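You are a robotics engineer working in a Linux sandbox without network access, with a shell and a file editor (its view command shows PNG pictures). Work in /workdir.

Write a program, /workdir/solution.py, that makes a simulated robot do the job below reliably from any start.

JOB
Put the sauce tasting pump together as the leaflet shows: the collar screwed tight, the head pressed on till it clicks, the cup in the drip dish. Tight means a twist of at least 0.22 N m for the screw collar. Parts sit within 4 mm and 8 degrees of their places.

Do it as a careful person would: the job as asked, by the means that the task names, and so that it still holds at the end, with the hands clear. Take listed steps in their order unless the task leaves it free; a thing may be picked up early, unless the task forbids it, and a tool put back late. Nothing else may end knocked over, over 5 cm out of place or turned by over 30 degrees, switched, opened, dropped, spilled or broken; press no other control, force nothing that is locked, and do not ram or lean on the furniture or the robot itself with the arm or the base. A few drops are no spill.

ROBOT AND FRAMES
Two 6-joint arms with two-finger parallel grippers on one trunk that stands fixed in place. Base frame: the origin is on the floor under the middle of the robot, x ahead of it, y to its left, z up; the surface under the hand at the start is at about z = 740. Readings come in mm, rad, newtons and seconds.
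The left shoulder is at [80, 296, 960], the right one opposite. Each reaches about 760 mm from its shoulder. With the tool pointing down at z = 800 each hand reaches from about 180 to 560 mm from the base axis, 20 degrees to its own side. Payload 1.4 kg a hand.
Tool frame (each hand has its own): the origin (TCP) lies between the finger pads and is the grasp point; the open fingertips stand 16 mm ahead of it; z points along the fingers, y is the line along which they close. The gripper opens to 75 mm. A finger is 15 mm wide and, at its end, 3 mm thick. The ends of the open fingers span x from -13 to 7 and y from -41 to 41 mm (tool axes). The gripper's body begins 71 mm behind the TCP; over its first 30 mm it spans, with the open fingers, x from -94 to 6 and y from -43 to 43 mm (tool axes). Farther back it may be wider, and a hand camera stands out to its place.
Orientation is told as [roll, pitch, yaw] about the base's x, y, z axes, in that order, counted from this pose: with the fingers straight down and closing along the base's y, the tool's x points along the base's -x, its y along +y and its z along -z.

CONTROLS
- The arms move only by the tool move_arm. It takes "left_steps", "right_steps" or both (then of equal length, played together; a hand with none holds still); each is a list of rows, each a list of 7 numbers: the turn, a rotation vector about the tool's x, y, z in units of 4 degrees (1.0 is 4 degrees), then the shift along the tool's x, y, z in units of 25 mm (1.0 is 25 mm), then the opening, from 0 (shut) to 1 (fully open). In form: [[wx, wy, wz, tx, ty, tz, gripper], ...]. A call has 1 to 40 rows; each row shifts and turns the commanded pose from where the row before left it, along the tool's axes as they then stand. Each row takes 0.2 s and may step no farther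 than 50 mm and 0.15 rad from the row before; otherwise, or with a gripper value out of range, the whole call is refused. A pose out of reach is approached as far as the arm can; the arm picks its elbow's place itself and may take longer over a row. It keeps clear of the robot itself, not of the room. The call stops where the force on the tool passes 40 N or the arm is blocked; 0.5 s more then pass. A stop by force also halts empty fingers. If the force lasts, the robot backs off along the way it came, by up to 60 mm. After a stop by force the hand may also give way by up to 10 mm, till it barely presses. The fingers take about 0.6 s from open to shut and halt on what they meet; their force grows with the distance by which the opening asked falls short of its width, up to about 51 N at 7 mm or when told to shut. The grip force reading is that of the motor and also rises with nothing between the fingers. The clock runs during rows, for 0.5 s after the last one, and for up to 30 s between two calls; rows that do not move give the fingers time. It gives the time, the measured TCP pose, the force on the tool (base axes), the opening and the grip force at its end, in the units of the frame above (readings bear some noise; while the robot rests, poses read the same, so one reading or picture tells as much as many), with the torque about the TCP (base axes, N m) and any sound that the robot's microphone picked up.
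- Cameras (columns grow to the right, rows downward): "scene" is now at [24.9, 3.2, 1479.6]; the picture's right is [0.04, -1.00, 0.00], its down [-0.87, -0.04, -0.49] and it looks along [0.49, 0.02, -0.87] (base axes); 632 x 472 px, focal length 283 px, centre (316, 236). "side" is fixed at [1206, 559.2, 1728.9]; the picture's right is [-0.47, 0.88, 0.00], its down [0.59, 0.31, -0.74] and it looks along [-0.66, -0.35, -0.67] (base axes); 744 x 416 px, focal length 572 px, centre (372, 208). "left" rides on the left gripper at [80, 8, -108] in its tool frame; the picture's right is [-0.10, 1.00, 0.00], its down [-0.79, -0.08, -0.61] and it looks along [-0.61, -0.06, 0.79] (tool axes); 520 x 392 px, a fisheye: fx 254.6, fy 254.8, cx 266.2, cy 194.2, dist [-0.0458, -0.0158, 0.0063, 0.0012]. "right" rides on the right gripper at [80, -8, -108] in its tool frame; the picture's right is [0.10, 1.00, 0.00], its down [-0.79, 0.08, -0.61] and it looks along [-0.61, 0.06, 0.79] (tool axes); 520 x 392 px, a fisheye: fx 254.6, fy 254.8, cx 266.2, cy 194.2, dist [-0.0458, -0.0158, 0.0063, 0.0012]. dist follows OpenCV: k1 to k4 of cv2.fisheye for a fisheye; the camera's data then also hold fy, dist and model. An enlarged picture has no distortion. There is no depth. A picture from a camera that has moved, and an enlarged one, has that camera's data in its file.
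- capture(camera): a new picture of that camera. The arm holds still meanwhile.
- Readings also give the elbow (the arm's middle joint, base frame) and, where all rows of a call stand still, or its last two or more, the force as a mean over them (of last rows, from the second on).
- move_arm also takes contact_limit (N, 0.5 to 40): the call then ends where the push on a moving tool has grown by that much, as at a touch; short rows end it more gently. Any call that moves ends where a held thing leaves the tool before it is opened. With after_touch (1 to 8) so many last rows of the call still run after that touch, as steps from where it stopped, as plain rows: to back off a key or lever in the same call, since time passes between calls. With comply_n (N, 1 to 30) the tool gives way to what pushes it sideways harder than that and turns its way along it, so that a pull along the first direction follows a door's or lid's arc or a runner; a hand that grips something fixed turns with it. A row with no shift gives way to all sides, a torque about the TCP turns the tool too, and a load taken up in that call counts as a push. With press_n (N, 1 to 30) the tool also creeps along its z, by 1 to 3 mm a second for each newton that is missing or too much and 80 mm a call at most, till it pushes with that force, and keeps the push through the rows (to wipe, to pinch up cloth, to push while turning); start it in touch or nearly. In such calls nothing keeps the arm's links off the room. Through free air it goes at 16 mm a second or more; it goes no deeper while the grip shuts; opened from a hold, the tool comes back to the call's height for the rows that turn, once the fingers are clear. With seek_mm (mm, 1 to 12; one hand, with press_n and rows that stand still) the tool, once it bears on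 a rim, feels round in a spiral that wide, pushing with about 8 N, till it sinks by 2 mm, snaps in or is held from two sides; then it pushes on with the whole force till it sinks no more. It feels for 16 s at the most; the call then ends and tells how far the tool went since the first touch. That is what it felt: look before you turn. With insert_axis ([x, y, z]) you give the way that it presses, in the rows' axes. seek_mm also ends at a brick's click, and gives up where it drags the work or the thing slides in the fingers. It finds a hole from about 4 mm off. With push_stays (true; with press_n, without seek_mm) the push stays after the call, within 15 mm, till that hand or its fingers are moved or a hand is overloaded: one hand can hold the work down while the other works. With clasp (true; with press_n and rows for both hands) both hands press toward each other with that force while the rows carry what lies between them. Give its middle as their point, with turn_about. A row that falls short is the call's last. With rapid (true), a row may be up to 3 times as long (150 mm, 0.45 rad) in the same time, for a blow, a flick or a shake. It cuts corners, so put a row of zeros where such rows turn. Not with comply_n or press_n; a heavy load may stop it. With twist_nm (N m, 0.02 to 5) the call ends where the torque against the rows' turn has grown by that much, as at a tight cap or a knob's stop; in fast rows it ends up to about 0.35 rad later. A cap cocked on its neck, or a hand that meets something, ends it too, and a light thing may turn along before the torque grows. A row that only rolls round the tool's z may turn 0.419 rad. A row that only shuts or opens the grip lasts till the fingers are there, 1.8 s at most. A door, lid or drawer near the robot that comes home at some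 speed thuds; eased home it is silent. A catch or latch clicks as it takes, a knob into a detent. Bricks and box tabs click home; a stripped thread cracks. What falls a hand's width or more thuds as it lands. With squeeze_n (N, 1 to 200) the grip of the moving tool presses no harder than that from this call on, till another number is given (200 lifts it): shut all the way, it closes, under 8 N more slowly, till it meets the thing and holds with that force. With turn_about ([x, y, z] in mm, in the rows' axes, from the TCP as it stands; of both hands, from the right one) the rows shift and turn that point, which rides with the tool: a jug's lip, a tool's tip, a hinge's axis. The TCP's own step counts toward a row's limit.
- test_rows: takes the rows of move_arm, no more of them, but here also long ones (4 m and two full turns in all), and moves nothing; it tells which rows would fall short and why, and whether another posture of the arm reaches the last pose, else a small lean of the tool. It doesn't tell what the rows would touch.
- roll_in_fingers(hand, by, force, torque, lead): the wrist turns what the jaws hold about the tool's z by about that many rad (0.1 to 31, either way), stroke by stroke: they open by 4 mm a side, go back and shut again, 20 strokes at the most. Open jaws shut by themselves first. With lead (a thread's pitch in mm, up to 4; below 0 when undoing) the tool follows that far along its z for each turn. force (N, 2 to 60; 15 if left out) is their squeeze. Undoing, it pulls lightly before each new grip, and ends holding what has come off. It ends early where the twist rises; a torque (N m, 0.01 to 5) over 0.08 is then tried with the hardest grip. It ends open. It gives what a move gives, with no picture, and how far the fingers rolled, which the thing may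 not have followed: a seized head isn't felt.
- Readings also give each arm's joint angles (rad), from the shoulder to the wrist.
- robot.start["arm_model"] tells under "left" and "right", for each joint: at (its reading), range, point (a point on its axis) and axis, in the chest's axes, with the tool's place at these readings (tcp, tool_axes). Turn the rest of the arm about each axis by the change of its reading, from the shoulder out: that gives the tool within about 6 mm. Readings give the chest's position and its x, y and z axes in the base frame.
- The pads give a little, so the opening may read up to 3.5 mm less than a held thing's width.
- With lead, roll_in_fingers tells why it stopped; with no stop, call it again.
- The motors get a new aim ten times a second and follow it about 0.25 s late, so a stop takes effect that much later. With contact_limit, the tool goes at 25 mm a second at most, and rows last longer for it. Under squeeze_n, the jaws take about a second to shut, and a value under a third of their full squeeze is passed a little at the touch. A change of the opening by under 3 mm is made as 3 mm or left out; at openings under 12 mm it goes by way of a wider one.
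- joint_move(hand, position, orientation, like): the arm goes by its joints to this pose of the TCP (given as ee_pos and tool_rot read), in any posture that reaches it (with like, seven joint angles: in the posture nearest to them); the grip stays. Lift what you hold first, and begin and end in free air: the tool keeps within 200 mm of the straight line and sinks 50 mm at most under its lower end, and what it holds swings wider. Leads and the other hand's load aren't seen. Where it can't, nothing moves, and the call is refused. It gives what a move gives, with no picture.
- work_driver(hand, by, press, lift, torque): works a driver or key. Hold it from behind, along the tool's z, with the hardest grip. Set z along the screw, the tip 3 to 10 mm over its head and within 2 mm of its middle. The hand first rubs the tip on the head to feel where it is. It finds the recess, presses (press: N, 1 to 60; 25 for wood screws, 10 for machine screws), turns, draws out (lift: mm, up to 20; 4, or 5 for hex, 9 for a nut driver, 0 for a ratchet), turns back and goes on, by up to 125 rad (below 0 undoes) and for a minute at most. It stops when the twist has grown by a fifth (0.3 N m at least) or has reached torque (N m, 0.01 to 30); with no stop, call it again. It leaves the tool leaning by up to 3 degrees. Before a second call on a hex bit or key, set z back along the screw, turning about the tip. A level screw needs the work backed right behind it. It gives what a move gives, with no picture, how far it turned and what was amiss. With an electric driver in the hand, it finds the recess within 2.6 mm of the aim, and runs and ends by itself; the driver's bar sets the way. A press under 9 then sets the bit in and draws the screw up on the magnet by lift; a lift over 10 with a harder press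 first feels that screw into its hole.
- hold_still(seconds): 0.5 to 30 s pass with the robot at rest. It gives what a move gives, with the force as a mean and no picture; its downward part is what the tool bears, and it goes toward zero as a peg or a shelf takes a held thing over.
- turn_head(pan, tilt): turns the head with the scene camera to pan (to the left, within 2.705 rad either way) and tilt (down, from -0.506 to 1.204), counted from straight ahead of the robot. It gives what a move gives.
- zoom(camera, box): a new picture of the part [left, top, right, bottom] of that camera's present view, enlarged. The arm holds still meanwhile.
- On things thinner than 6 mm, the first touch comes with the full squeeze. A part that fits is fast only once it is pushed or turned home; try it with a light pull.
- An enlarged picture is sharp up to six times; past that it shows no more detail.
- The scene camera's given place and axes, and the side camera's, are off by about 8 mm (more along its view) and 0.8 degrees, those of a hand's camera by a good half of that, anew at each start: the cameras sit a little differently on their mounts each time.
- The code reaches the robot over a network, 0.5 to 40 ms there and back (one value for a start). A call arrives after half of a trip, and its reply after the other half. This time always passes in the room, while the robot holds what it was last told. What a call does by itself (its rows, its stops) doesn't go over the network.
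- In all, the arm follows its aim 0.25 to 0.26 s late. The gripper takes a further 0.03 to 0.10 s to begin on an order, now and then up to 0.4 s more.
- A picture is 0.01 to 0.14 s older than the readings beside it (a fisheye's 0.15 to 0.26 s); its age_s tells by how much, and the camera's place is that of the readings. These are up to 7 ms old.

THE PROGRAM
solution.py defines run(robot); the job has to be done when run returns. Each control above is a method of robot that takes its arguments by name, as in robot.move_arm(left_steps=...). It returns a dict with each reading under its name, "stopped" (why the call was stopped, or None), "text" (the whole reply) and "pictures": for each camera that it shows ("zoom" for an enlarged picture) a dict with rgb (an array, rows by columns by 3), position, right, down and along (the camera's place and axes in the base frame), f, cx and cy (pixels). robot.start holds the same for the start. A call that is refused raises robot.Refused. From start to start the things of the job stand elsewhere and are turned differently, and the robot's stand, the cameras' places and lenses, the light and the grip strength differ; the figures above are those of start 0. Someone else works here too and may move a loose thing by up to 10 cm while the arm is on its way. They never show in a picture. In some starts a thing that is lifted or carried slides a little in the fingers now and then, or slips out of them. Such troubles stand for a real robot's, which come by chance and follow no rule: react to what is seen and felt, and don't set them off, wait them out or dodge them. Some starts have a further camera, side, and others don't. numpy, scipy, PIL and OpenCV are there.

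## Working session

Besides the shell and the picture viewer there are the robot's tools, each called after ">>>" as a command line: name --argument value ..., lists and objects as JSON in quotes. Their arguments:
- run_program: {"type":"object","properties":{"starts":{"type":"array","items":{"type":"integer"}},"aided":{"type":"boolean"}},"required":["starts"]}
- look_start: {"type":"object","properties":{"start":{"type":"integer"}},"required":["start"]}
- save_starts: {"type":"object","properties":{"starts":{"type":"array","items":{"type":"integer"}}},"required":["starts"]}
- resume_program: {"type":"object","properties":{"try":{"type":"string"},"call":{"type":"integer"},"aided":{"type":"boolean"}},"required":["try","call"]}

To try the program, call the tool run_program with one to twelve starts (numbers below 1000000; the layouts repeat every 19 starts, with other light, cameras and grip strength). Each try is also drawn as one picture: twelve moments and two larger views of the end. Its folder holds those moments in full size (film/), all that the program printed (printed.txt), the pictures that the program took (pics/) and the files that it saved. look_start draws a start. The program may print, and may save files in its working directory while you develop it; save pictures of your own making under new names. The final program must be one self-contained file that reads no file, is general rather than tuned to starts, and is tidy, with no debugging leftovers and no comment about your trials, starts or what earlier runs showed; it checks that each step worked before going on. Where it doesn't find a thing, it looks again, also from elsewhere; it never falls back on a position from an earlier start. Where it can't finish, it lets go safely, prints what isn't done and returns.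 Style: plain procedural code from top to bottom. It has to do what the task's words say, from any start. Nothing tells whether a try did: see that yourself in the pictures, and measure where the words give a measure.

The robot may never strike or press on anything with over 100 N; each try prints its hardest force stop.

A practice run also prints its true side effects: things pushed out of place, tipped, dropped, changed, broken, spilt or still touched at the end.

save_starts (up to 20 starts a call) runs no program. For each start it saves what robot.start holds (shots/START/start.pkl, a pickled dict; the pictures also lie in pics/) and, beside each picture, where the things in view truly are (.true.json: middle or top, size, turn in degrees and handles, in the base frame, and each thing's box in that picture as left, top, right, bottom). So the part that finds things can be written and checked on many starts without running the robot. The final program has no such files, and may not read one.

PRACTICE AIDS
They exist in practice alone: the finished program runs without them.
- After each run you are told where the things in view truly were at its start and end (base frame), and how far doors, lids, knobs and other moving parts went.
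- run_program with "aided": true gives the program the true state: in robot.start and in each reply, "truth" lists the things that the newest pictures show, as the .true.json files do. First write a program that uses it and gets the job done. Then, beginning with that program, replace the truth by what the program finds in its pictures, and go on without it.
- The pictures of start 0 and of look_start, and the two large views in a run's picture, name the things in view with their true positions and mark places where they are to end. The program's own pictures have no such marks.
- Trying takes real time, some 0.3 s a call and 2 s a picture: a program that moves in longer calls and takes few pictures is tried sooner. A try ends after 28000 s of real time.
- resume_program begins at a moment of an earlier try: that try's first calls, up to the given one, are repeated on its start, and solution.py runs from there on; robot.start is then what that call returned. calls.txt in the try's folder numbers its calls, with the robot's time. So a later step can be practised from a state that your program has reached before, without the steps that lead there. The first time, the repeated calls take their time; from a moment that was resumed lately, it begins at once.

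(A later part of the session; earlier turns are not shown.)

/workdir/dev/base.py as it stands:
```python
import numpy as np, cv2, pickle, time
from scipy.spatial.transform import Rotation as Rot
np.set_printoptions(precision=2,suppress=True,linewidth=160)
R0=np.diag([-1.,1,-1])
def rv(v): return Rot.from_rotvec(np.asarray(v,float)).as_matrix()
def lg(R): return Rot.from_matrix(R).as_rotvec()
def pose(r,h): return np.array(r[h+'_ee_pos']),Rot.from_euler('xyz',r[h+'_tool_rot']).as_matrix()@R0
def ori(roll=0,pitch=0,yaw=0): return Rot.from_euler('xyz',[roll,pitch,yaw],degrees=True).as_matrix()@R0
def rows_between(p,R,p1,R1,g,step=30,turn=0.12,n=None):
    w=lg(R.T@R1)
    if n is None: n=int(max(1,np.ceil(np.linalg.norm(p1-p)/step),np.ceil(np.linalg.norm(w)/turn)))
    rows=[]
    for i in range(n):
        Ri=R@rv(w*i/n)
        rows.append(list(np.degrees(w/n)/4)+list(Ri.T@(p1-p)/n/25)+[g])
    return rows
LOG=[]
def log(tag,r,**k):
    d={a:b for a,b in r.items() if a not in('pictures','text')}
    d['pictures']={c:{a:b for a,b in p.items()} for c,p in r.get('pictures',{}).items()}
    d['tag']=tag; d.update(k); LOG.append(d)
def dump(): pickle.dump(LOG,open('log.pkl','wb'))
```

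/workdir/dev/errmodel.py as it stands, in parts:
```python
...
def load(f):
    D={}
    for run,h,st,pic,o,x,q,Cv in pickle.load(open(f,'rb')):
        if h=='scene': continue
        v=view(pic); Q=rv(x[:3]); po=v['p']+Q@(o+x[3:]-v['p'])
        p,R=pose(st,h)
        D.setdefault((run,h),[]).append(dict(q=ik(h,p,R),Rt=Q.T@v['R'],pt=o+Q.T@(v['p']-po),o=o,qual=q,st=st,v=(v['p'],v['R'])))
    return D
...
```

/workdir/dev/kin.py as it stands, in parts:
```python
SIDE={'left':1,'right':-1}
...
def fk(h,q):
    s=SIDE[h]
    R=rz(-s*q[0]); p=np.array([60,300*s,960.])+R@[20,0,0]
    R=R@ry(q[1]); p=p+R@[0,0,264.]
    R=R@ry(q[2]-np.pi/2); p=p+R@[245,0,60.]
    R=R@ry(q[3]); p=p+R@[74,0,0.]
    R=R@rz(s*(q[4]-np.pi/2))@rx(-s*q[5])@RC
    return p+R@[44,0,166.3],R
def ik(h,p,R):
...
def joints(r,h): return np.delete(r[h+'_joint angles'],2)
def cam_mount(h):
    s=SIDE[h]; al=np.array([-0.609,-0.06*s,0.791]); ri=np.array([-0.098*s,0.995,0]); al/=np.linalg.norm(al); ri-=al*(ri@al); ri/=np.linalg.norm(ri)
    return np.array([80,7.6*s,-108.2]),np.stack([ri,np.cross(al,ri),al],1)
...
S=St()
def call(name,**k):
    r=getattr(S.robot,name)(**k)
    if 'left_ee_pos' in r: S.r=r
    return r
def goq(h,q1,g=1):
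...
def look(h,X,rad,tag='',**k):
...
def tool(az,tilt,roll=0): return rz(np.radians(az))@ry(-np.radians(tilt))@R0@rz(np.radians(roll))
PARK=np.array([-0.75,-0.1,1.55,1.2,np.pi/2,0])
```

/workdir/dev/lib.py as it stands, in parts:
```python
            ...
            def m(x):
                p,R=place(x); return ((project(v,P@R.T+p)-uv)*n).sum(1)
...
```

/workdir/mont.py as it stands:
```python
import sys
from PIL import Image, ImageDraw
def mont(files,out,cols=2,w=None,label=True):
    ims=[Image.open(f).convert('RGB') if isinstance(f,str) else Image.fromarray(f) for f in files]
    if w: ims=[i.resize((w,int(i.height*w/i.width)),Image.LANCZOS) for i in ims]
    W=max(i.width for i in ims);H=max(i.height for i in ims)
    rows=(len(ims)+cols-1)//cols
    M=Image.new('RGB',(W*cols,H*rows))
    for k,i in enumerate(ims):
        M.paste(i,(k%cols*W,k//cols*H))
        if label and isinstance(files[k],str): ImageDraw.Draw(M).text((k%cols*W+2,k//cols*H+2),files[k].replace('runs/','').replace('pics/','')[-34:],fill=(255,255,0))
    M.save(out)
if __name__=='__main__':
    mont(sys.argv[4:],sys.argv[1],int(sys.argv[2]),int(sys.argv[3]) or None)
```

View /workdir/m.png

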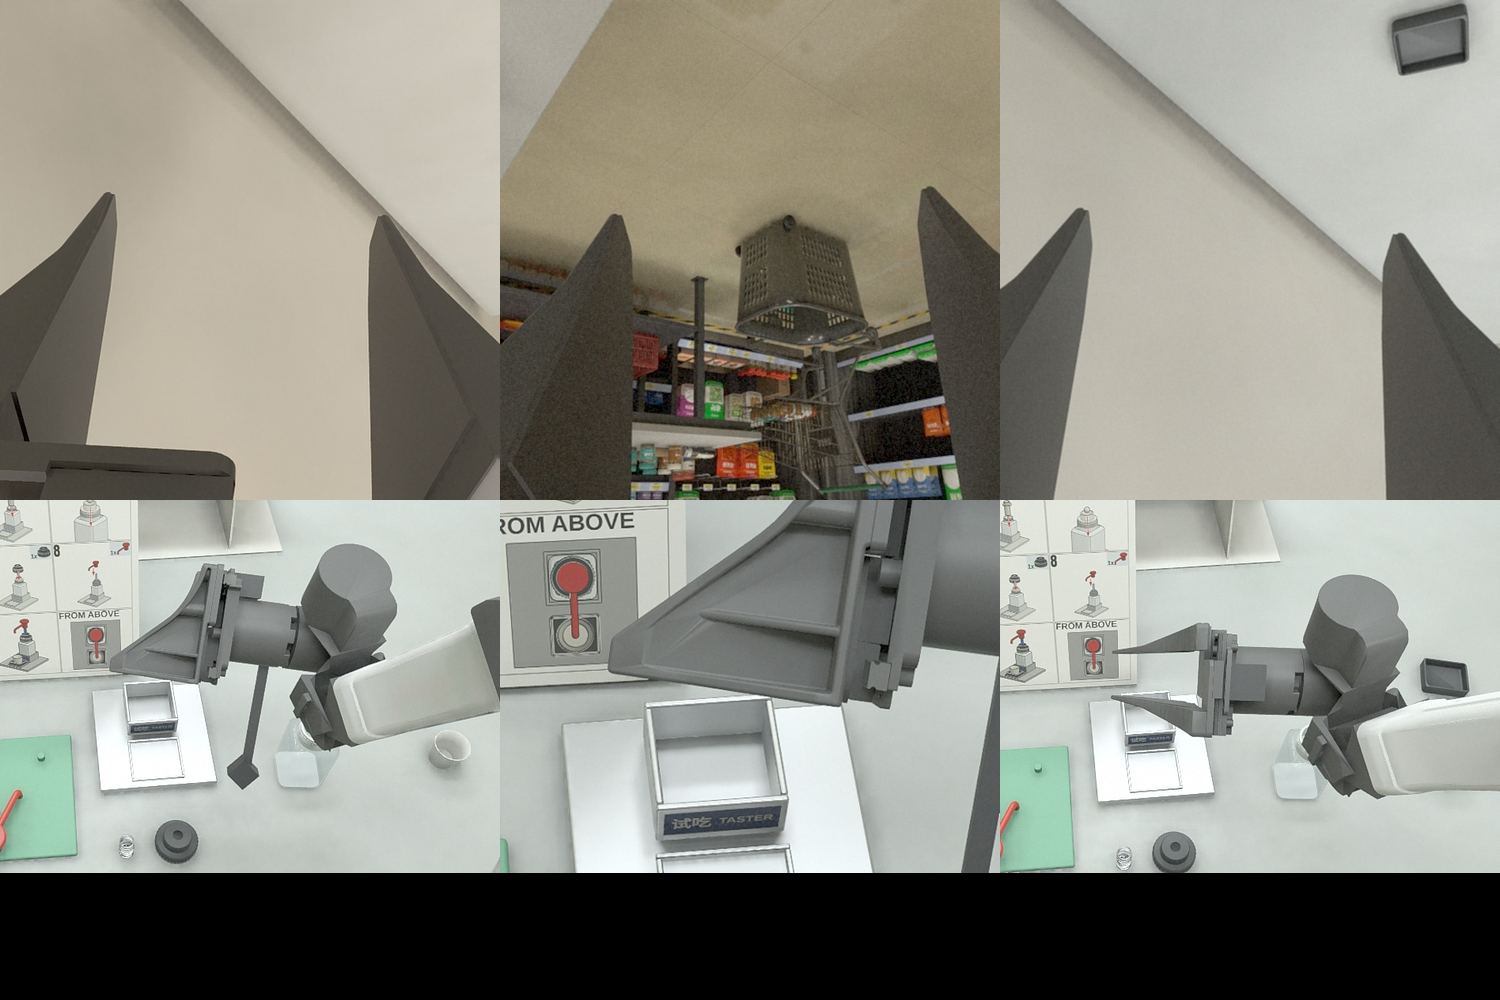

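```bash
cd /workdir; python3 - <<'E'
exec(open('/workdir/dev/lib.py').read())
for s in range(19):
    st=pickle.load(open(f'shots/{s}/start.pkl','rb')); o=[]
    for h in SIDE:
        c=st['pictures'][h]; p,R=pose(st,h); Rc=np.stack([c['right'],c['down'],c['along']],1)
        o+=[R.T@(c['position']-p),np.degrees(lg(cam_mount(h)[1].T@R.T@Rc)),round(c['f']),round(c['cx']),round(c['cy'])]
    print(s,*o)
print({k:v for k,v in c.items() if k!='rgb'})
E
```

```text
0 [  80.55    7.38 -108.4 ] [-0.01  0.06 -0.01] 255 266 194 [  79.34   -6.81 -108.09] [-0.03 -0.08  0.05] 255 266 194
1 [  80.46    7.82 -108.08] [-0.04 -0.03  0.01] 255 266 194 [  79.1    -7.96 -108.15] [-0.1   0.03 -0.02] 255 266 194
2 [  80.1     8.13 -108.07] [-0.02 -0.16 -0.07] 255 266 194 [  79.38   -8.28 -108.01] [-0.06 -0.18  0.01] 255 266 194
3 [  80.35    7.87 -108.47] [-0.06  0.01 -0.13] 255 266 194 [  79.25   -7.92 -108.62] [-0.11 -0.03  0.  ] 255 266 194
4 [  79.31    8.66 -108.47] [ 0.01  0.06 -0.05] 255 266 194 [  80.31   -8.84 -108.19] [-0.07  0.07 -0.03] 255 266 194
5 [  79.43    7.47 -108.01] [-0.05  0.09 -0.02] 255 266 194 [  80.82   -7.97 -108.07] [-0.07  0.05  0.08] 255 266 194
6 [  79.53    7.37 -108.54] [ 0.06 -0.05 -0.01] 255 266 194 [  80.12   -6.89 -108.27] [ 0.06 -0.09 -0.01] 255 266 194
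7 [  79.88    8.22 -108.32] [-0.06 -0.01 -0.13] 255 266 194 [  79.73   -8.42 -108.06] [-0.09 -0.08 -0.02] 255 266 194
8 [  79.69    8.1  -108.06] [-0.08  0.04 -0.04] 255 266 194 [  80.58   -8.53 -107.83] [-0.1  -0.02 -0.04] 255 266 194
9 [  79.74    8.26 -108.52] [0.01 0.11 0.01] 255 266 194 [  79.47   -8.77 -108.05] [0.04 0.05 0.03] 255 266 194
10 [  80.3     7.53 -107.87] [-0.06 -0.01 -0.05] 255 266 194 [  79.48   -7.12 -108.44] [-0.03  0.03 -0.04] 255 266 194
11 [  79.91    8.02 -108.  ] [-0.06  0.02 -0.01] 255 266 194 [  79.23   -8.32 -108.17] [-0.07 -0.01  0.02] 255 266 194
12 [  79.5     7.53 -108.07] [-0.09  0.05  0.05] 255 266 194 [  80.65   -7.63 -108.48] [ 0.   -0.    0.02] 255 266 194
13 [  80.16    7.25 -108.24] [0.03 0.14 0.1 ] 255 266 194 [  79.62   -6.47 -108.17] [-0.01  0.05 -0.01] 255 266 194
14 [  80.21    7.4  -108.37] [-0.    0.01 -0.05] 255 266 194 [  79.23   -6.92 -108.3 ] [-0.09 -0.   -0.02] 255 266 194
15 [  79.47    7.58 -108.24] [-0.01  0.04 -0.01] 255 266 194 [  80.46   -7.3  -108.14] [-0.07 -0.01 -0.03] 255 266 194
16 [  79.14    7.79 -108.53] [ 0.07 -0.06 -0.01] 255 266 194 [  80.73   -8.13 -108.52] [ 0.09 -0.11 -0.05] 255 266 194
17 [  80.12    7.6  -108.14] [ 0.02  0.06 -0.06] 255 266 194 [  79.19   -7.46 -108.02] [-0.02  0.07  0.09] 255 266 194
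18 [  80.42    7.84 -108.1 ] [-0.06  0.13 -0.02] 255 266 194 [  79.18   -7.77 -108.2 ] [-0.03 -0.05  0.01] 255 266 194
{'position': array([ 217.6, -413.1, 1086.2]), 'right': array([-0.1 ,  1.  , -0.01]), 'down': array([0.79, 0.08, 0.61]), 'along': array([ 0.61,  0.05, -0.79]), 'f': 254.6, 'cx': 266.2, 'cy': 194.2, 'fy': 254.8, 'dist': array([-0.05, -0.02,  0.01,  0.  ]), 'model': 'fisheye', 'age_s': 0.204}
```

```bash
cd /workdir; cat > dev/e5.py <<'E'
def run(robot):
    S.robot=robot; S.r=robot.start
    rng=np.random.default_rng(3); M=[]
    for h in SIDE: goq(h,PARK)
    for h in SIDE:
        s=SIDE[h]; R=tool(0,15); p=np.array([330,s*330,960.])
        goq(h,ik(h,p,R))
        for g in (1,.55,.2,1):
            call('move_arm',**{h+'_steps':[[0]*6+[g]]*3}); call('hold_still',seconds=.5)
            look(h,pose(S.r,h)[0],58 if g==1 else 45,'fingers')
    h='right'; R=tool(35,30); p=np.array([400,-60,960.]); goq(h,ik(h,p,R)); c=np.zeros(3)
    for k in range(14):
        d=rng.normal(size=3); d/=np.linalg.norm(d)
        if k<6: d=np.eye(3)[k//2]*(1-2*(k%2))
        for i in range(8):
            call('move_arm',right_steps=[[0,0,0,*(R.T@d*1.5/25),1]]); c=c+d*1.5
            M.append((k,c,joints(S.r,h),pose(S.r,h),S.r['right_contact_force'],S.r['t']))
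    pickle.dump((p,R,M),open('moves.pkl','wb'))
    print(S.r['text'])
    dump()
E
cat dev/base.py dev/kin.py dev/e5.py > solution.py
```

```text
(no output)
```

>>> run_program --starts '[0,4,11,14,7,9]'

```text
start 0: the program ran to its end; ended at 114 s after 141 calls; force stops 0; side effects: none; picture: runs/008_start0/film.png
truly, at the start (base frame, mm): square pump jar middle [346.0, -279.0, 792.0], turned 164.0 degrees; pump barrel middle [432.0, 206.0, 761.0], turned 148.0 degrees; valve ball middle [296.0, 395.0, 746.0], turned 151.0 degrees; pump spring middle [536.0, 251.0, 758.0], turned 106.0 degrees; pump piston middle [346.0, 345.0, 781.0], turned -146.0 degrees; drip dish middle [320.0, 47.0, 748.0], turned 77.0 degrees; tasting cup middle [528.0, -211.0, 758.0], turned -43.0 degrees; screw collar middle [654.0, -68.0, 754.0], turned -55.0 degrees; pump head middle [322.0, 196.0, 762.0], turned -109.0 degrees; drying board middle [420.0, 295.0, 767.0], turned -90.0 degrees; pump stand middle [458.0, 50.0, 760.0], turned -90.0 degrees; pump leaflet middle [668.0, 262.0, 873.0], turned -91.0 degrees
truly, at the end (base frame, mm): square pump jar middle [346.0, -279.0, 792.0], turned 164.0 degrees; pump barrel middle [432.0, 206.0, 761.0], turned 148.0 degrees; valve ball middle [296.0, 395.0, 746.0], turned 151.0 degrees; pump spring middle [536.0, 251.0, 758.0], turned 106.0 degrees; pump piston middle [346.0, 345.0, 781.0], turned -146.0 degrees; drip dish middle [320.0, 47.0, 748.0], turned 77.0 degrees; tasting cup middle [528.0, -211.0, 758.0], turned -43.0 degrees; screw collar middle [654.0, -68.0, 754.0], turned -55.0 degrees; pump head middle [322.0, 196.0, 762.0], turned -109.0 degrees; drying board middle [420.0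, 295.0, 767.0], turned -90.0 degrees; pump stand middle [458.0, 50.0, 760.0], turned -90.0 degrees; pump leaflet middle [668.0, 262.0, 873.0], turned -91.0 degrees
t: 113.6
left_ee_pos: [329.5, 330.4, 961.2]
left_tool_rot: [0.0, -0.265, 0.002]
left_contact_force: [0.5, 0.1, 0.4]
left_wrist_torque: [0.0, 0.01, 0.0]
left_opening: 74.6
left_grip_force: 0.0
left_joint angles: [-0.112, -0.079, 0.0, 1.963, 0.993, 1.543, -0.106]
left_elbow: [59.1, 299.9, 1223.0]
right_ee_pos: [396.9, -52.3, 996.7]
right_tool_rot: [0.005, -0.52, 0.613]
right_contact_force: [1.2, 0.5, 0.3]
right_wrist_torque: [-0.02, -0.01, 0.04]
right_opening: 74.9
right_grip_force: 0.0
right_joint angles: [0.634, 0.248, 0.0, 1.518, 0.853, 1.574, 0.017]
right_elbow: [128.0, -250.1, 1216.1]
right joints allow a turn about the tool's z of: [2.094, -2.094]
chest position: [0.0, -0.0, 960.0]
chest axes: [[1.0, 0.0, 0.0], [0.0, 1.0, 0.0], [0.0, 0.0, 1.0]]
head pan, tilt: [0.045, 1.059]

start 4: the program ran to its end; ended at 109 s after 141 calls; force stops 0; side effects: none; picture: runs/008_start4/film.png
truly, at the start (base frame, mm): square pump jar middle [392.0, -282.0, 792.0], turned -96.0 degrees; pump barrel middle [456.0, 363.0, 753.0], turned -52.0 degrees; valve ball middle [312.0, 212.0, 754.0], turned -180.0 degrees; pump spring middle [299.0, -50.0, 758.0], turned -125.0 degrees; pump piston middle [351.0, 282.0, 773.0], turned -75.0 degrees; drip dish middle [533.0, -527.0, 748.0], turned -105.0 degrees; tasting cup middle [392.0, -476.0, 758.0], turned 7.0 degrees; screw collar middle [304.0, -111.0, 754.0], turned -90.0 degrees; pump head middle [343.0, 96.0, 764.0], turned 63.0 degrees; drying board middle [385.0, 123.0, 767.0], turned -91.0 degrees; pump stand middle [458.0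, -100.0, 760.0], turned -90.0 degrees; pump leaflet middle [662.0, 113.0, 873.0], turned -91.0 degrees
truly, at the end (base frame, mm): square pump jar middle [392.0, -282.0, 792.0], turned -96.0 degrees; pump barrel middle [456.0, 363.0, 753.0], turned -52.0 degrees; valve ball middle [312.0, 212.0, 754.0], turned -180.0 degrees; pump spring middle [299.0, -50.0, 758.0], turned -125.0 degrees; pump piston middle [351.0, 282.0, 773.0], turned -75.0 degrees; drip dish middle [533.0, -527.0, 748.0], turned -105.0 degrees; tasting cup middle [392.0, -476.0, 758.0], turned 7.0 degrees; screw collar middle [304.0, -111.0, 754.0], turned -90.0 degrees; pump head middle [343.0, 96.0, 764.0], turned 63.0 degrees; pump stand middle [458.0, -100.0, 760.0], turned -90.0 degrees; drying board middle [385.0, 123.0, 767.0], turned -91.0 degrees; pump leaflet middle [662.0, 113.0, 873.0], turned -91.0 degrees
t: 109.2
left_ee_pos: [330.1, 328.5, 962.4]
left_tool_rot: [0.005, -0.264, -0.004]
left_contact_force: [-1.0, -0.3, -0.6]
left_wrist_torque: [0.04, 0.0, 0.01]
left_opening: 75.1
left_grip_force: 0.0
left_joint angles: [-0.103, -0.077, 0.0, 1.957, 0.998, 1.548, -0.103]
left_elbow: [59.9, 299.8, 1223.1]
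right_ee_pos: [395.9, -52.2, 994.6]
right_tool_rot: [-0.002, -0.52, 0.618]
right_contact_force: [-0.8, -1.0, -0.3]
right_wrist_torque: [0.02, 0.01, 0.04]
right_opening: 74.8
right_grip_force: 0.1
right_joint angles: [0.639, 0.246, 0.0, 1.529, 0.846, 1.583, 0.017]
right_elbow: [128.1, -249.9, 1215.8]
right joints allow a turn about the tool's z of: [2.094, -2.094]
chest position: [-0.1, 0.2, 960.2]
chest axes: [[1.0, 0.0, 0.0], [0.0, 1.0, 0.0], [0.0, 0.0, 1.0]]
head pan, tilt: [-0.084, 1.058]

start 11: the program ran to its end; ended at 111 s after 141 calls; force stops 0; side effects: none; picture: runs/008_start11/film.png
truly, at the start (base frame, mm): square pump jar middle [579.0, -314.0, 792.0], turned 1.0 degrees; pump barrel middle [398.0, 317.0, 761.0], turned 52.0 degrees; valve ball middle [574.0, -24.0, 746.0], turned -3.0 degrees; pump spring middle [285.0, 79.0, 758.0], turned -24.0 degrees; pump piston middle [441.0, 171.0, 781.0], turned 131.0 degrees; drip dish middle [339.0, -183.0, 748.0], turned -151.0 degrees; tasting cup middle [336.0, -89.0, 758.0], turned -100.0 degrees; screw collar middle [597.0, -147.0, 754.0], turned -13.0 degrees; pump head middle [380.0, 456.0, 756.0], turned 106.0 degrees; drying board middle [415.0, 224.0, 767.0], turned -91.0 degrees; pump stand middle [458.0, 0.0, 760.0], turned -90.0 degrees; pump leaflet middle [664.0, 240.0, 873.0], turned -90.0 degrees
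truly, at the end (base frame, mm): square pump jar middle [579.0, -314.0, 792.0], turned 1.0 degrees; pump barrel middle [398.0, 317.0, 761.0], turned 52.0 degrees; valve ball middle [574.0, -24.0, 746.0], turned -3.0 degrees; pump spring middle [285.0, 79.0, 758.0], turned -24.0 degrees; pump piston middle [441.0, 171.0, 781.0], turned 131.0 degrees; drip dish middle [339.0, -183.0, 748.0], turned -151.0 degrees; tasting cup middle [336.0, -89.0, 758.0], turned -100.0 degrees; screw collar middle [597.0, -147.0, 754.0], turned -13.0 degrees; pump head middle [380.0, 456.0, 756.0], turned 106.0 degrees; drying board middle [415.0, 224.0, 767.0], turned -91.0 degrees; pump stand middle [458.0, 0.0, 760.0], turned -90.0 degrees; pump leaflet middle [664.0, 240.0, 873.0], turned -90.0 degrees
t: 111.4
left_ee_pos: [331.7, 332.8, 961.9]
left_tool_rot: [0.007, -0.269, -0.002]
left_contact_force: [0.4, -0.1, 0.4]
left_wrist_torque: [0.01, 0.0, 0.0]
left_opening: 74.7
left_grip_force: 0.1
left_joint angles: [-0.117, -0.075, 0.0, 1.957, 0.991, 1.546, -0.113]
left_elbow: [60.1, 300.1, 1222.9]
right_ee_pos: [398.6, -52.5, 997.0]
right_tool_rot: [0.004, -0.522, 0.613]
right_contact_force: [2.1, 0.9, 0.2]
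right_wrist_torque: [0.04, -0.03, 0.05]
right_opening: 75.0
right_grip_force: 0.0
right_joint angles: [0.632, 0.251, 0.0, 1.515, 0.853, 1.578, 0.017]
right_elbow: [129.1, -249.0, 1216.0]
right joints allow a turn about the tool's z of: [2.094, -2.094]
chest position: [0.0, 0.1, 960.2]
chest axes: [[1.0, 0.0, 0.0], [0.0, 1.0, 0.0], [0.0, 0.0, 1.0]]
head pan, tilt: [0.127, 1.07]

start 14: the program ran to its end; ended at 114 s after 141 calls; force stops 0; side effects: none; picture: runs/008_start14/film.png
truly, at the start (base frame, mm): square pump jar middle [606.0, -179.0, 792.0], turned 78.0 degrees; pump barrel middle [470.0, 285.0, 761.0], turned -106.0 degrees; valve ball middle [301.0, -103.0, 746.0], turned -23.0 degrees; pump spring middle [319.0, -59.0, 758.0], turned 180.0 degrees; pump piston middle [323.0, 253.0, 773.0], turned 141.0 degrees; drip dish middle [493.0, -233.0, 748.0], turned 15.0 degrees; tasting cup middle [550.0, -329.0, 758.0], turned 124.0 degrees; screw collar middle [321.0, -400.0, 754.0], turned 105.0 degrees; pump head middle [380.0, 207.0, 764.0], turned 156.0 degrees; drying board middle [425.0, 244.0, 767.0], turned -92.0 degrees; pump stand middle [458.0, -50.0, 760.0], turned -90.0 degrees; pump leaflet middle [654.0, 210.0, 873.0], turned -92.0 degrees
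truly, at the end (base frame, mm): square pump jar middle [606.0, -179.0, 792.0], turned 78.0 degrees; pump barrel middle [470.0, 285.0, 761.0], turned -106.0 degrees; valve ball middle [301.0, -103.0, 746.0], turned -23.0 degrees; pump spring middle [319.0, -59.0, 758.0], turned 180.0 degrees; pump piston middle [323.0, 253.0, 773.0], turned 141.0 degrees; drip dish middle [493.0, -233.0, 748.0], turned 15.0 degrees; tasting cup middle [550.0, -329.0, 758.0], turned 124.0 degrees; screw collar middle [321.0, -400.0, 754.0], turned 105.0 degrees; pump head middle [380.0, 207.0, 764.0], turned 156.0 degrees; drying board middle [425.0, 244.0, 767.0], turned -92.0 degrees; pump stand middle [458.0, -50.0, 760.0], turned -90.0 degrees; pump leaflet middle [654.0, 210.0, 873.0], turned -92.0 degrees
t: 113.6
left_ee_pos: [330.9, 328.3, 955.6]
left_tool_rot: [0.002, -0.265, 0.005]
left_contact_force: [0.1, 0.0, 0.1]
left_wrist_torque: [-0.02, 0.0, 0.02]
left_opening: 74.8
left_grip_force: 0.1
left_joint angles: [-0.103, -0.073, 0.0, 1.979, 0.97, 1.546, -0.096]
left_elbow: [60.9, 300.2, 1222.9]
right_ee_pos: [396.4, -52.4, 996.3]
right_tool_rot: [0.003, -0.523, 0.615]
right_contact_force: [1.2, 0.8, 0.2]
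right_wrist_torque: [0.0, -0.01, 0.02]
right_opening: 74.8
right_grip_force: 0.1
right_joint angles: [0.635, 0.244, 0.0, 1.527, 0.846, 1.578, 0.017]
right_elbow: [127.1, -250.0, 1215.9]
right joints allow a turn about the tool's z of: [2.094, -2.094]
chest position: [0.1, 0.1, 960.0]
chest axes: [[1.0, 0.0, 0.0], [0.0, 1.0, 0.0], [0.0, 0.0, 1.0]]
head pan, tilt: [-0.361, 1.129]

start 7: the program ran to its end; ended at 112 s after 141 calls; force stops 0; side effects: none; picture: runs/008_start7/film.png
truly, at the start (base frame, mm): square pump jar middle [295.0, -86.0, 792.0], turned 113.0 degrees; pump barrel middle [432.0, 223.0, 761.0], turned 104.0 degrees; valve ball middle [240.0, 76.0, 746.0], turned -46.0 degrees; pump spring middle [258.0, 134.0, 758.0], turned -17.0 degrees; pump piston middle [404.0, 317.0, 781.0], turned -92.0 degrees; drip dish middle [387.0, -211.0, 748.0], turned 68.0 degrees; tasting cup middle [554.0, -213.0, 758.0], turned 137.0 degrees; screw collar middle [560.0, -62.0, 754.0], turned 166.0 degrees; pump head middle [318.0, 493.0, 756.0], turned -143.0 degrees; drying board middle [389.0, 269.0, 767.0], turned -82.0 degrees; pump stand middle [408.0, 50.0, 760.0], turned -90.0 degrees; pump leaflet middle [614.0, 290.0, 873.0], turned -90.0 degrees
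truly, at the end (base frame, mm): square pump jar middle [295.0, -86.0, 792.0], turned 113.0 degrees; pump barrel middle [432.0, 223.0, 761.0], turned 104.0 degrees; valve ball middle [240.0, 76.0, 746.0], turned -46.0 degrees; pump spring middle [258.0, 134.0, 758.0], turned -17.0 degrees; pump piston middle [404.0, 317.0, 781.0], turned -92.0 degrees; drip dish middle [387.0, -211.0, 748.0], turned 68.0 degrees; tasting cup middle [554.0, -213.0, 758.0], turned 137.0 degrees; screw collar middle [560.0, -62.0, 754.0], turned 166.0 degrees; pump head middle [318.0, 493.0, 756.0], turned -143.0 degrees; drying board middle [389.0, 269.0, 767.0], turned -82.0 degrees; pump stand middle [408.0, 50.0, 760.0], turned -90.0 degrees; pump leaflet middle [614.0, 290.0, 873.0], turned -90.0 degrees
t: 112.3
left_ee_pos: [328.9, 329.3, 959.2]
left_tool_rot: [0.002, -0.269, 0.0]
left_contact_force: [-0.3, 0.8, 0.2]
left_wrist_torque: [0.0, 0.01, -0.03]
left_opening: 74.8
left_grip_force: 0.1
left_joint angles: [-0.108, -0.084, 0.0, 1.976, 0.983, 1.543, -0.105]
left_elbow: [58.0, 299.9, 1223.0]
right_ee_pos: [399.1, -52.6, 994.5]
right_tool_rot: [0.0, -0.518, 0.611]
right_contact_force: [1.6, 0.4, 0.0]
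right_wrist_torque: [0.01, -0.02, 0.08]
right_opening: 74.8
right_grip_force: 0.0
right_joint angles: [0.632, 0.255, 0.0, 1.518, 0.848, 1.581, 0.019]
right_elbow: [130.2, -249.0, 1215.0]
right joints allow a turn about the tool's z of: [2.094, -2.094]
chest position: [0.0, 0.1, 959.8]
chest axes: [[1.0, 0.0, 0.0], [0.0, 1.0, 0.0], [0.0, 0.0, 1.0]]
head pan, tilt: [0.276, 1.058]

start 9: the program ran to its end; ended at 113 s after 141 calls; force stops 0; side effects: none; picture: runs/008_start9/film.png
truly, at the start (base frame, mm): square pump jar middle [577.0, -102.0, 792.0], turned 33.0 degrees; pump barrel middle [507.0, 315.0, 756.0], turned -29.0 degrees; valve ball middle [349.0, 190.0, 746.0], turned -65.0 degrees; pump spring middle [379.0, 315.0, 766.0], turned 107.0 degrees; pump piston middle [434.0, 499.0, 773.0], turned 74.0 degrees; drip dish middle [376.0, -71.0, 748.0], turned -110.0 degrees; tasting cup middle [466.0, -104.0, 758.0], turned 2.0 degrees; screw collar middle [301.0, 106.0, 754.0], turned -106.0 degrees; pump head middle [473.0, 228.0, 762.0], turned 96.0 degrees; drying board middle [407.0, 325.0, 767.0], turned -81.0 degrees; pump stand middle [458.0, 100.0, 760.0], turned -90.0 degrees; pump leaflet middle [660.0, 367.0, 873.0], turned -90.0 degrees
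truly, at the end (base frame, mm): square pump jar middle [577.0, -102.0, 792.0], turned 33.0 degrees; pump barrel middle [507.0, 315.0, 756.0], turned -29.0 degrees; valve ball middle [349.0, 190.0, 746.0], turned -65.0 degrees; pump spring middle [379.0, 315.0, 766.0], turned 107.0 degrees; pump piston middle [434.0, 499.0, 773.0], turned 74.0 degrees; drip dish middle [376.0, -71.0, 748.0], turned -110.0 degrees; tasting cup middle [466.0, -104.0, 758.0], turned 2.0 degrees; screw collar middle [301.0, 106.0, 754.0], turned -106.0 degrees; pump head middle [473.0, 228.0, 762.0], turned 96.0 degrees; drying board middle [407.0, 325.0, 767.0], turned -81.0 degrees; pump stand middle [458.0, 100.0, 760.0], turned -90.0 degrees; pump leaflet middle [660.0, 367.0, 873.0], turned -90.0 degrees
t: 112.5
left_ee_pos: [330.1, 330.0, 961.0]
left_tool_rot: [0.0, -0.269, -0.005]
left_contact_force: [-0.8, -0.3, -0.1]
left_wrist_torque: [-0.02, 0.0, 0.03]
left_opening: 75.0
left_grip_force: 0.1
left_joint angles: [-0.11, -0.08, 0.0, 1.967, 0.988, 1.541, -0.112]
left_elbow: [59.1, 300.1, 1222.9]
right_ee_pos: [399.9, -53.0, 996.5]
right_tool_rot: [0.003, -0.525, 0.614]
right_contact_force: [1.8, 1.7, -0.5]
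right_wrist_torque: [0.03, -0.04, 0.07]
right_opening: 74.7
right_grip_force: 0.2
right_joint angles: [0.628, 0.251, 0.0, 1.517, 0.848, 1.574, 0.012]
right_elbow: [129.1, -250.0, 1216.0]
right joints allow a turn about the tool's z of: [2.094, -2.094]
chest position: [-0.0, 0.0, 960.0]
chest axes: [[1.0, 0.0, 0.0], [0.0, 1.0, 0.0], [0.0, 0.0, 1.0]]
head pan, tilt: [0.407, 0.915]
```

```bash
cd /workdir; python3 -c "import matplotlib; print(matplotlib.__version__)"; python3 - <<'E'
exec(open('/workdir/dev/lib.py').read())
im=np.full((900,1400,3),255,np.uint8)
for a,s in enumerate((0,14,9)):
    p,R,M=pickle.load(open(f'runs/008_start{s}/moves.pkl','rb'))
    QC=np.array([ik('right',p+m[1],R) for m in M]); Q=np.array([ik('right',*m[3]) for m in M]); E=np.array([m[3][0]-p-m[1] for m in M])
    print(s,'joint lag deg min',np.degrees((Q-QC).min(0)),'max',np.degrees((Q-QC).max(0)),'pos err',E.min(0),E.max(0))
    for j in range(4):
        for A,col in((QC,(0,0,0)),(Q,(255,0,0))):
            y=np.degrees(A[:,j]-QC[:,j].mean()); sc=90/np.abs(np.degrees(QC[:,j]-QC[:,j].mean())).max()
            pts=np.stack([a*465+5+np.arange(len(y))*4,j*220+110-y*sc],1).astype(np.int32); cv2.polylines(im,[pts],False,col,1,cv2.LINE_AA)
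cv2.imwrite('m.png',im[...,::-1])
E
```

```text
0 joint lag deg min [-0.24 -0.26 -0.83  0.02 -0.45 -0.26] max [0.29 0.75 0.13 0.74 0.14 0.28] pos err [-2.6 -0.9 -3.6] [2.01 2.6  1.9 ]
14 joint lag deg min [-0.41 -0.65 -0.41 -0.82 -0.46 -0.41] max [0.34 0.65 0.74 0.11 0.24 0.23] pos err [-2.3 -3.3 -4.5] [1.66 2.88 1.3 ]
9 joint lag deg min [-0.45 -0.07 -0.96 -0.52 -0.44 -0.49] max [0.18 0.95 0.24 0.33 0.24 0.35] pos err [ 0.  -1.  -3.8] [4.7 2.5 2.7]Traceback (most recent call last):
  File "<string>", line 1, in <module>
    import matplotlib; print(matplotlib.__version__)
    ^^^^^^^^^^^^^^^^^
ModuleNotFoundError: No module named 'matplotlib'
```

View /workdir/m.png

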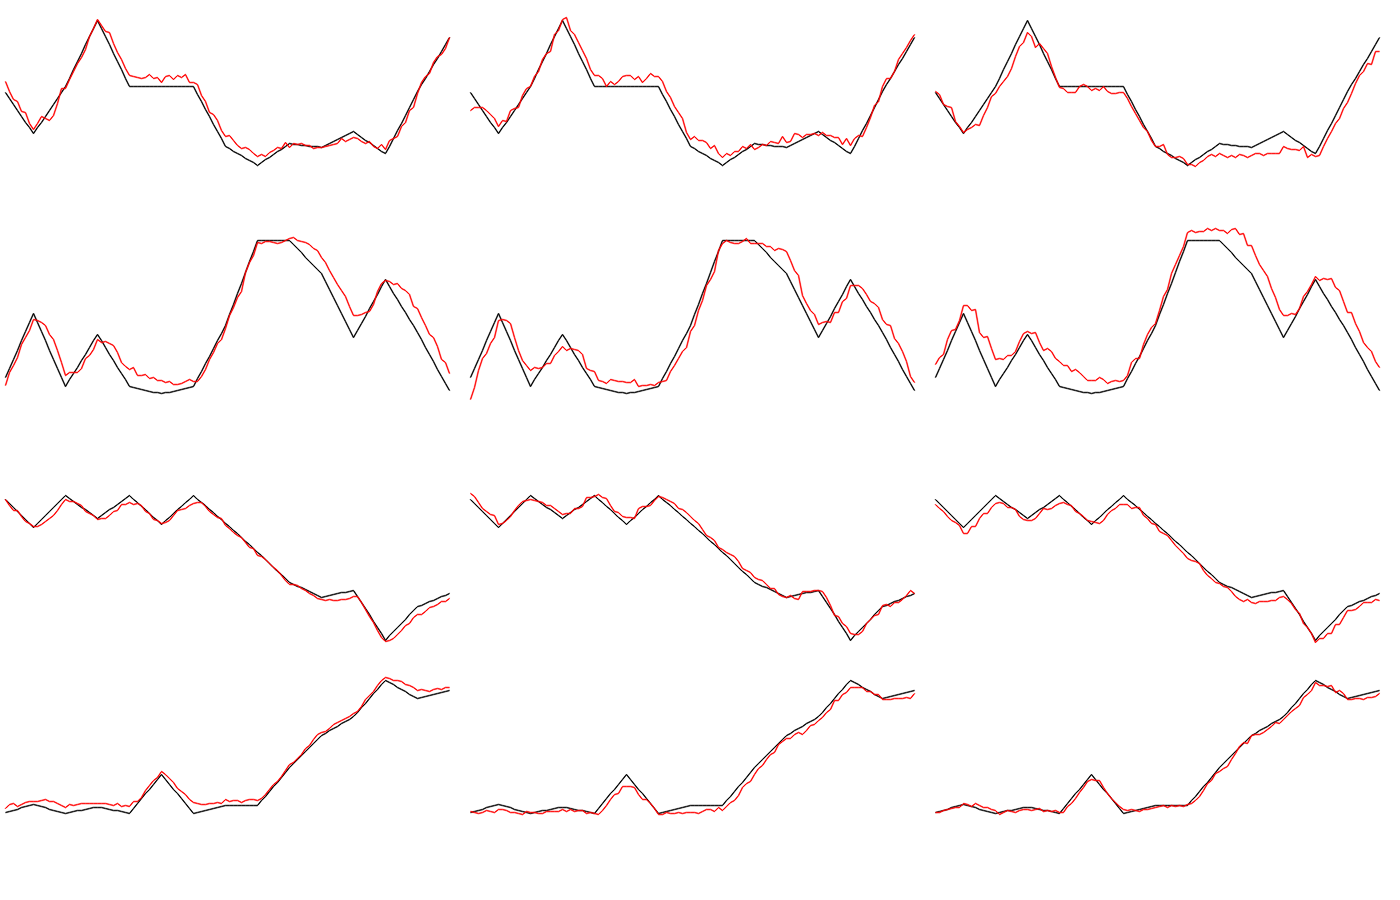

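```bash
cd /workdir; python3 - <<'E'
exec(open('/workdir/dev/lib.py').read())
np.set_printoptions(precision=4)
p,R,M=pickle.load(open(f'runs/008_start9/moves.pkl','rb'))
for m in M[30:50]: print(m[2],np.round(ik('right',*m[3]),4), np.round(m[3][0]-fk('right',m[2])[0],2),np.round(m[3][0]-p-m[1],1))
D=np.array([m[3][0]-fk('right',m[2])[0] for m in M]); print(D.mean(0),D.std(0))
D=np.array([np.degrees(lg(m[3][1].T@fk('right',m[2])[1])) for m in M]); print(D.mean(0),D.std(0))
E
```

```text
[0.62  0.257 1.662 0.705 1.574 0.007] [0.6185 0.2565 1.6592 0.7059 1.5745 0.0065] [ 0.83 -0.3   1.06] [ 1.6  1.2 -1.4]
[0.614 0.255 1.662 0.705 1.574 0.003] [0.6147 0.2546 1.6619 0.7032 1.5726 0.0032] [0.08 0.69 0.36] [ 2.4  1.5 -1.3]
[0.614 0.253 1.662 0.705 1.574 0.003] [0.6145 0.2529 1.6628 0.7039 1.5725 0.003 ] [-0.23  0.39 -0.13] [ 2.1  1.2 -2.5]
[0.613 0.253 1.66  0.71  1.573 0.002] [0.6129 0.253  1.6598 0.7108 1.5722 0.0025] [-0.17 -0.    0.01] [ 1.8  0.2 -3.6]
[0.613 0.25  1.66  0.714 1.573 0.002] [0.6129 0.2497 1.6587 0.7151 1.5722 0.0025] [-0.02  0.13  0.44] [ 1.2 -0.2 -3.8]
[0.613 0.25  1.651 0.719 1.573 0.002] [0.6128 0.2506 1.6503 0.7207 1.5717 0.0016] [-0.25 -0.02 -0.14] [ 1.9  0.3 -3.3]
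[0.614 0.248 1.649 0.726 1.573 0.002] [0.6153 0.2493 1.6469 0.7274 1.5749 0.0038] [0.   0.38 0.06] [ 1.   0.4 -3.7]
[0.616 0.246 1.644 0.733 1.574 0.003] [0.6159 0.2472 1.6424 0.734  1.5742 0.0025] [ 0.21  0.01 -0.02] [ 0.5  0.4 -3.4]
[0.614 0.244 1.637 0.74  1.573 0.002] [0.6151 0.2447 1.6358 0.7411 1.5748 0.0036] [-0.09  0.22  0.02] [ 0.7  0.1 -2.3]
[0.614 0.244 1.634 0.744 1.573 0.002] [0.6136 0.2448 1.6342 0.7436 1.5721 0.0022] [ 0.05  0.02 -0.35] [ 0.7 -0.2 -3.5]
[0.614 0.246 1.634 0.744 1.573 0.002] [0.6144 0.245  1.6335 0.7431 1.5715 0.0012] [0.04 0.51 0.64] [ 0.7  0.3 -1.8]
[0.614 0.246 1.634 0.742 1.573 0.002] [0.6135 0.2467 1.6317 0.7431 1.5721 0.0022] [0.26 0.15 0.38] [ 1.3  0.2 -0.4]
[0.616 0.246 1.637 0.735 1.574 0.002] [0.6152 0.2453 1.6367 0.7346 1.5744 0.0028] [ 0.34 -0.2   0.41] [1.7 0.9 0.7]
[0.614 0.246 1.644 0.728 1.573 0.002] [0.6131 0.2436 1.6456 0.7264 1.5719 0.0018] [ 0.06 -0.18  0.57] [1.7 0.3 0.6]
[0.613 0.246 1.649 0.721 1.573 0.002] [0.6126 0.2444 1.6504 0.7207 1.5716 0.0014] [-0.27 -0.14  0.16] [1.9 0.2 0.6]
[0.613 0.246 1.655 0.717 1.573 0.002] [0.6126 0.2448 1.6547 0.716  1.5716 0.0014] [0.21 0.2  0.63] [1.9 0.2 0.9]
[0.613 0.246 1.658 0.712 1.573 0.002] [0.6127 0.2444 1.6604 0.7108 1.5716 0.0015] [-0.31 -0.13 -0.08] [1.7 0.1 1.1]
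[0.613 0.246 1.658 0.709 1.573 0.002] [0.6127 0.2452 1.6601 0.7073 1.5717 0.0015] [-0.17 -0.02 -0.23] [2.4 0.6 2.7]
[0.611 0.248 1.658 0.707 1.571 0.   ] [ 0.6105  0.2473  1.6598  0.7055  1.5705 -0.0005] [ 0.01 -0.2  -0.19] [1.8 0.5 2.1]
[ 0.607  0.253  1.656  0.707  1.571 -0.002] [ 0.6076  0.2541  1.6547  0.7078  1.5701 -0.0012] [-0.13  0.45 -0.07] [1.7 0.3 0.8]
[0.0195 0.0301 0.0541] [0.246  0.2448 0.3271]
[-0.0013  0.0098 -0.0035] [0.0471 0.0692 0.0484]
```

```bash
cd /workdir; python3 - <<'E'
exec(open('/workdir/dev/lib.py').read())
L=pickle.load(open('runs/008_start7/log.pkl','rb'))
ims=[(255*(l['pictures']['zoom']['rgb']/255)**.6).astype('uint8') for l in L]
print([l['state'][l['hand']+'_opening'] for l in L])
mont([ims[0],ims[1],ims[2]],'m.png',3,520)
E
```

```text
[75.2, 40.8, 15.2, 74.8, 75.2, 40.8, 15.2, 74.8]
```

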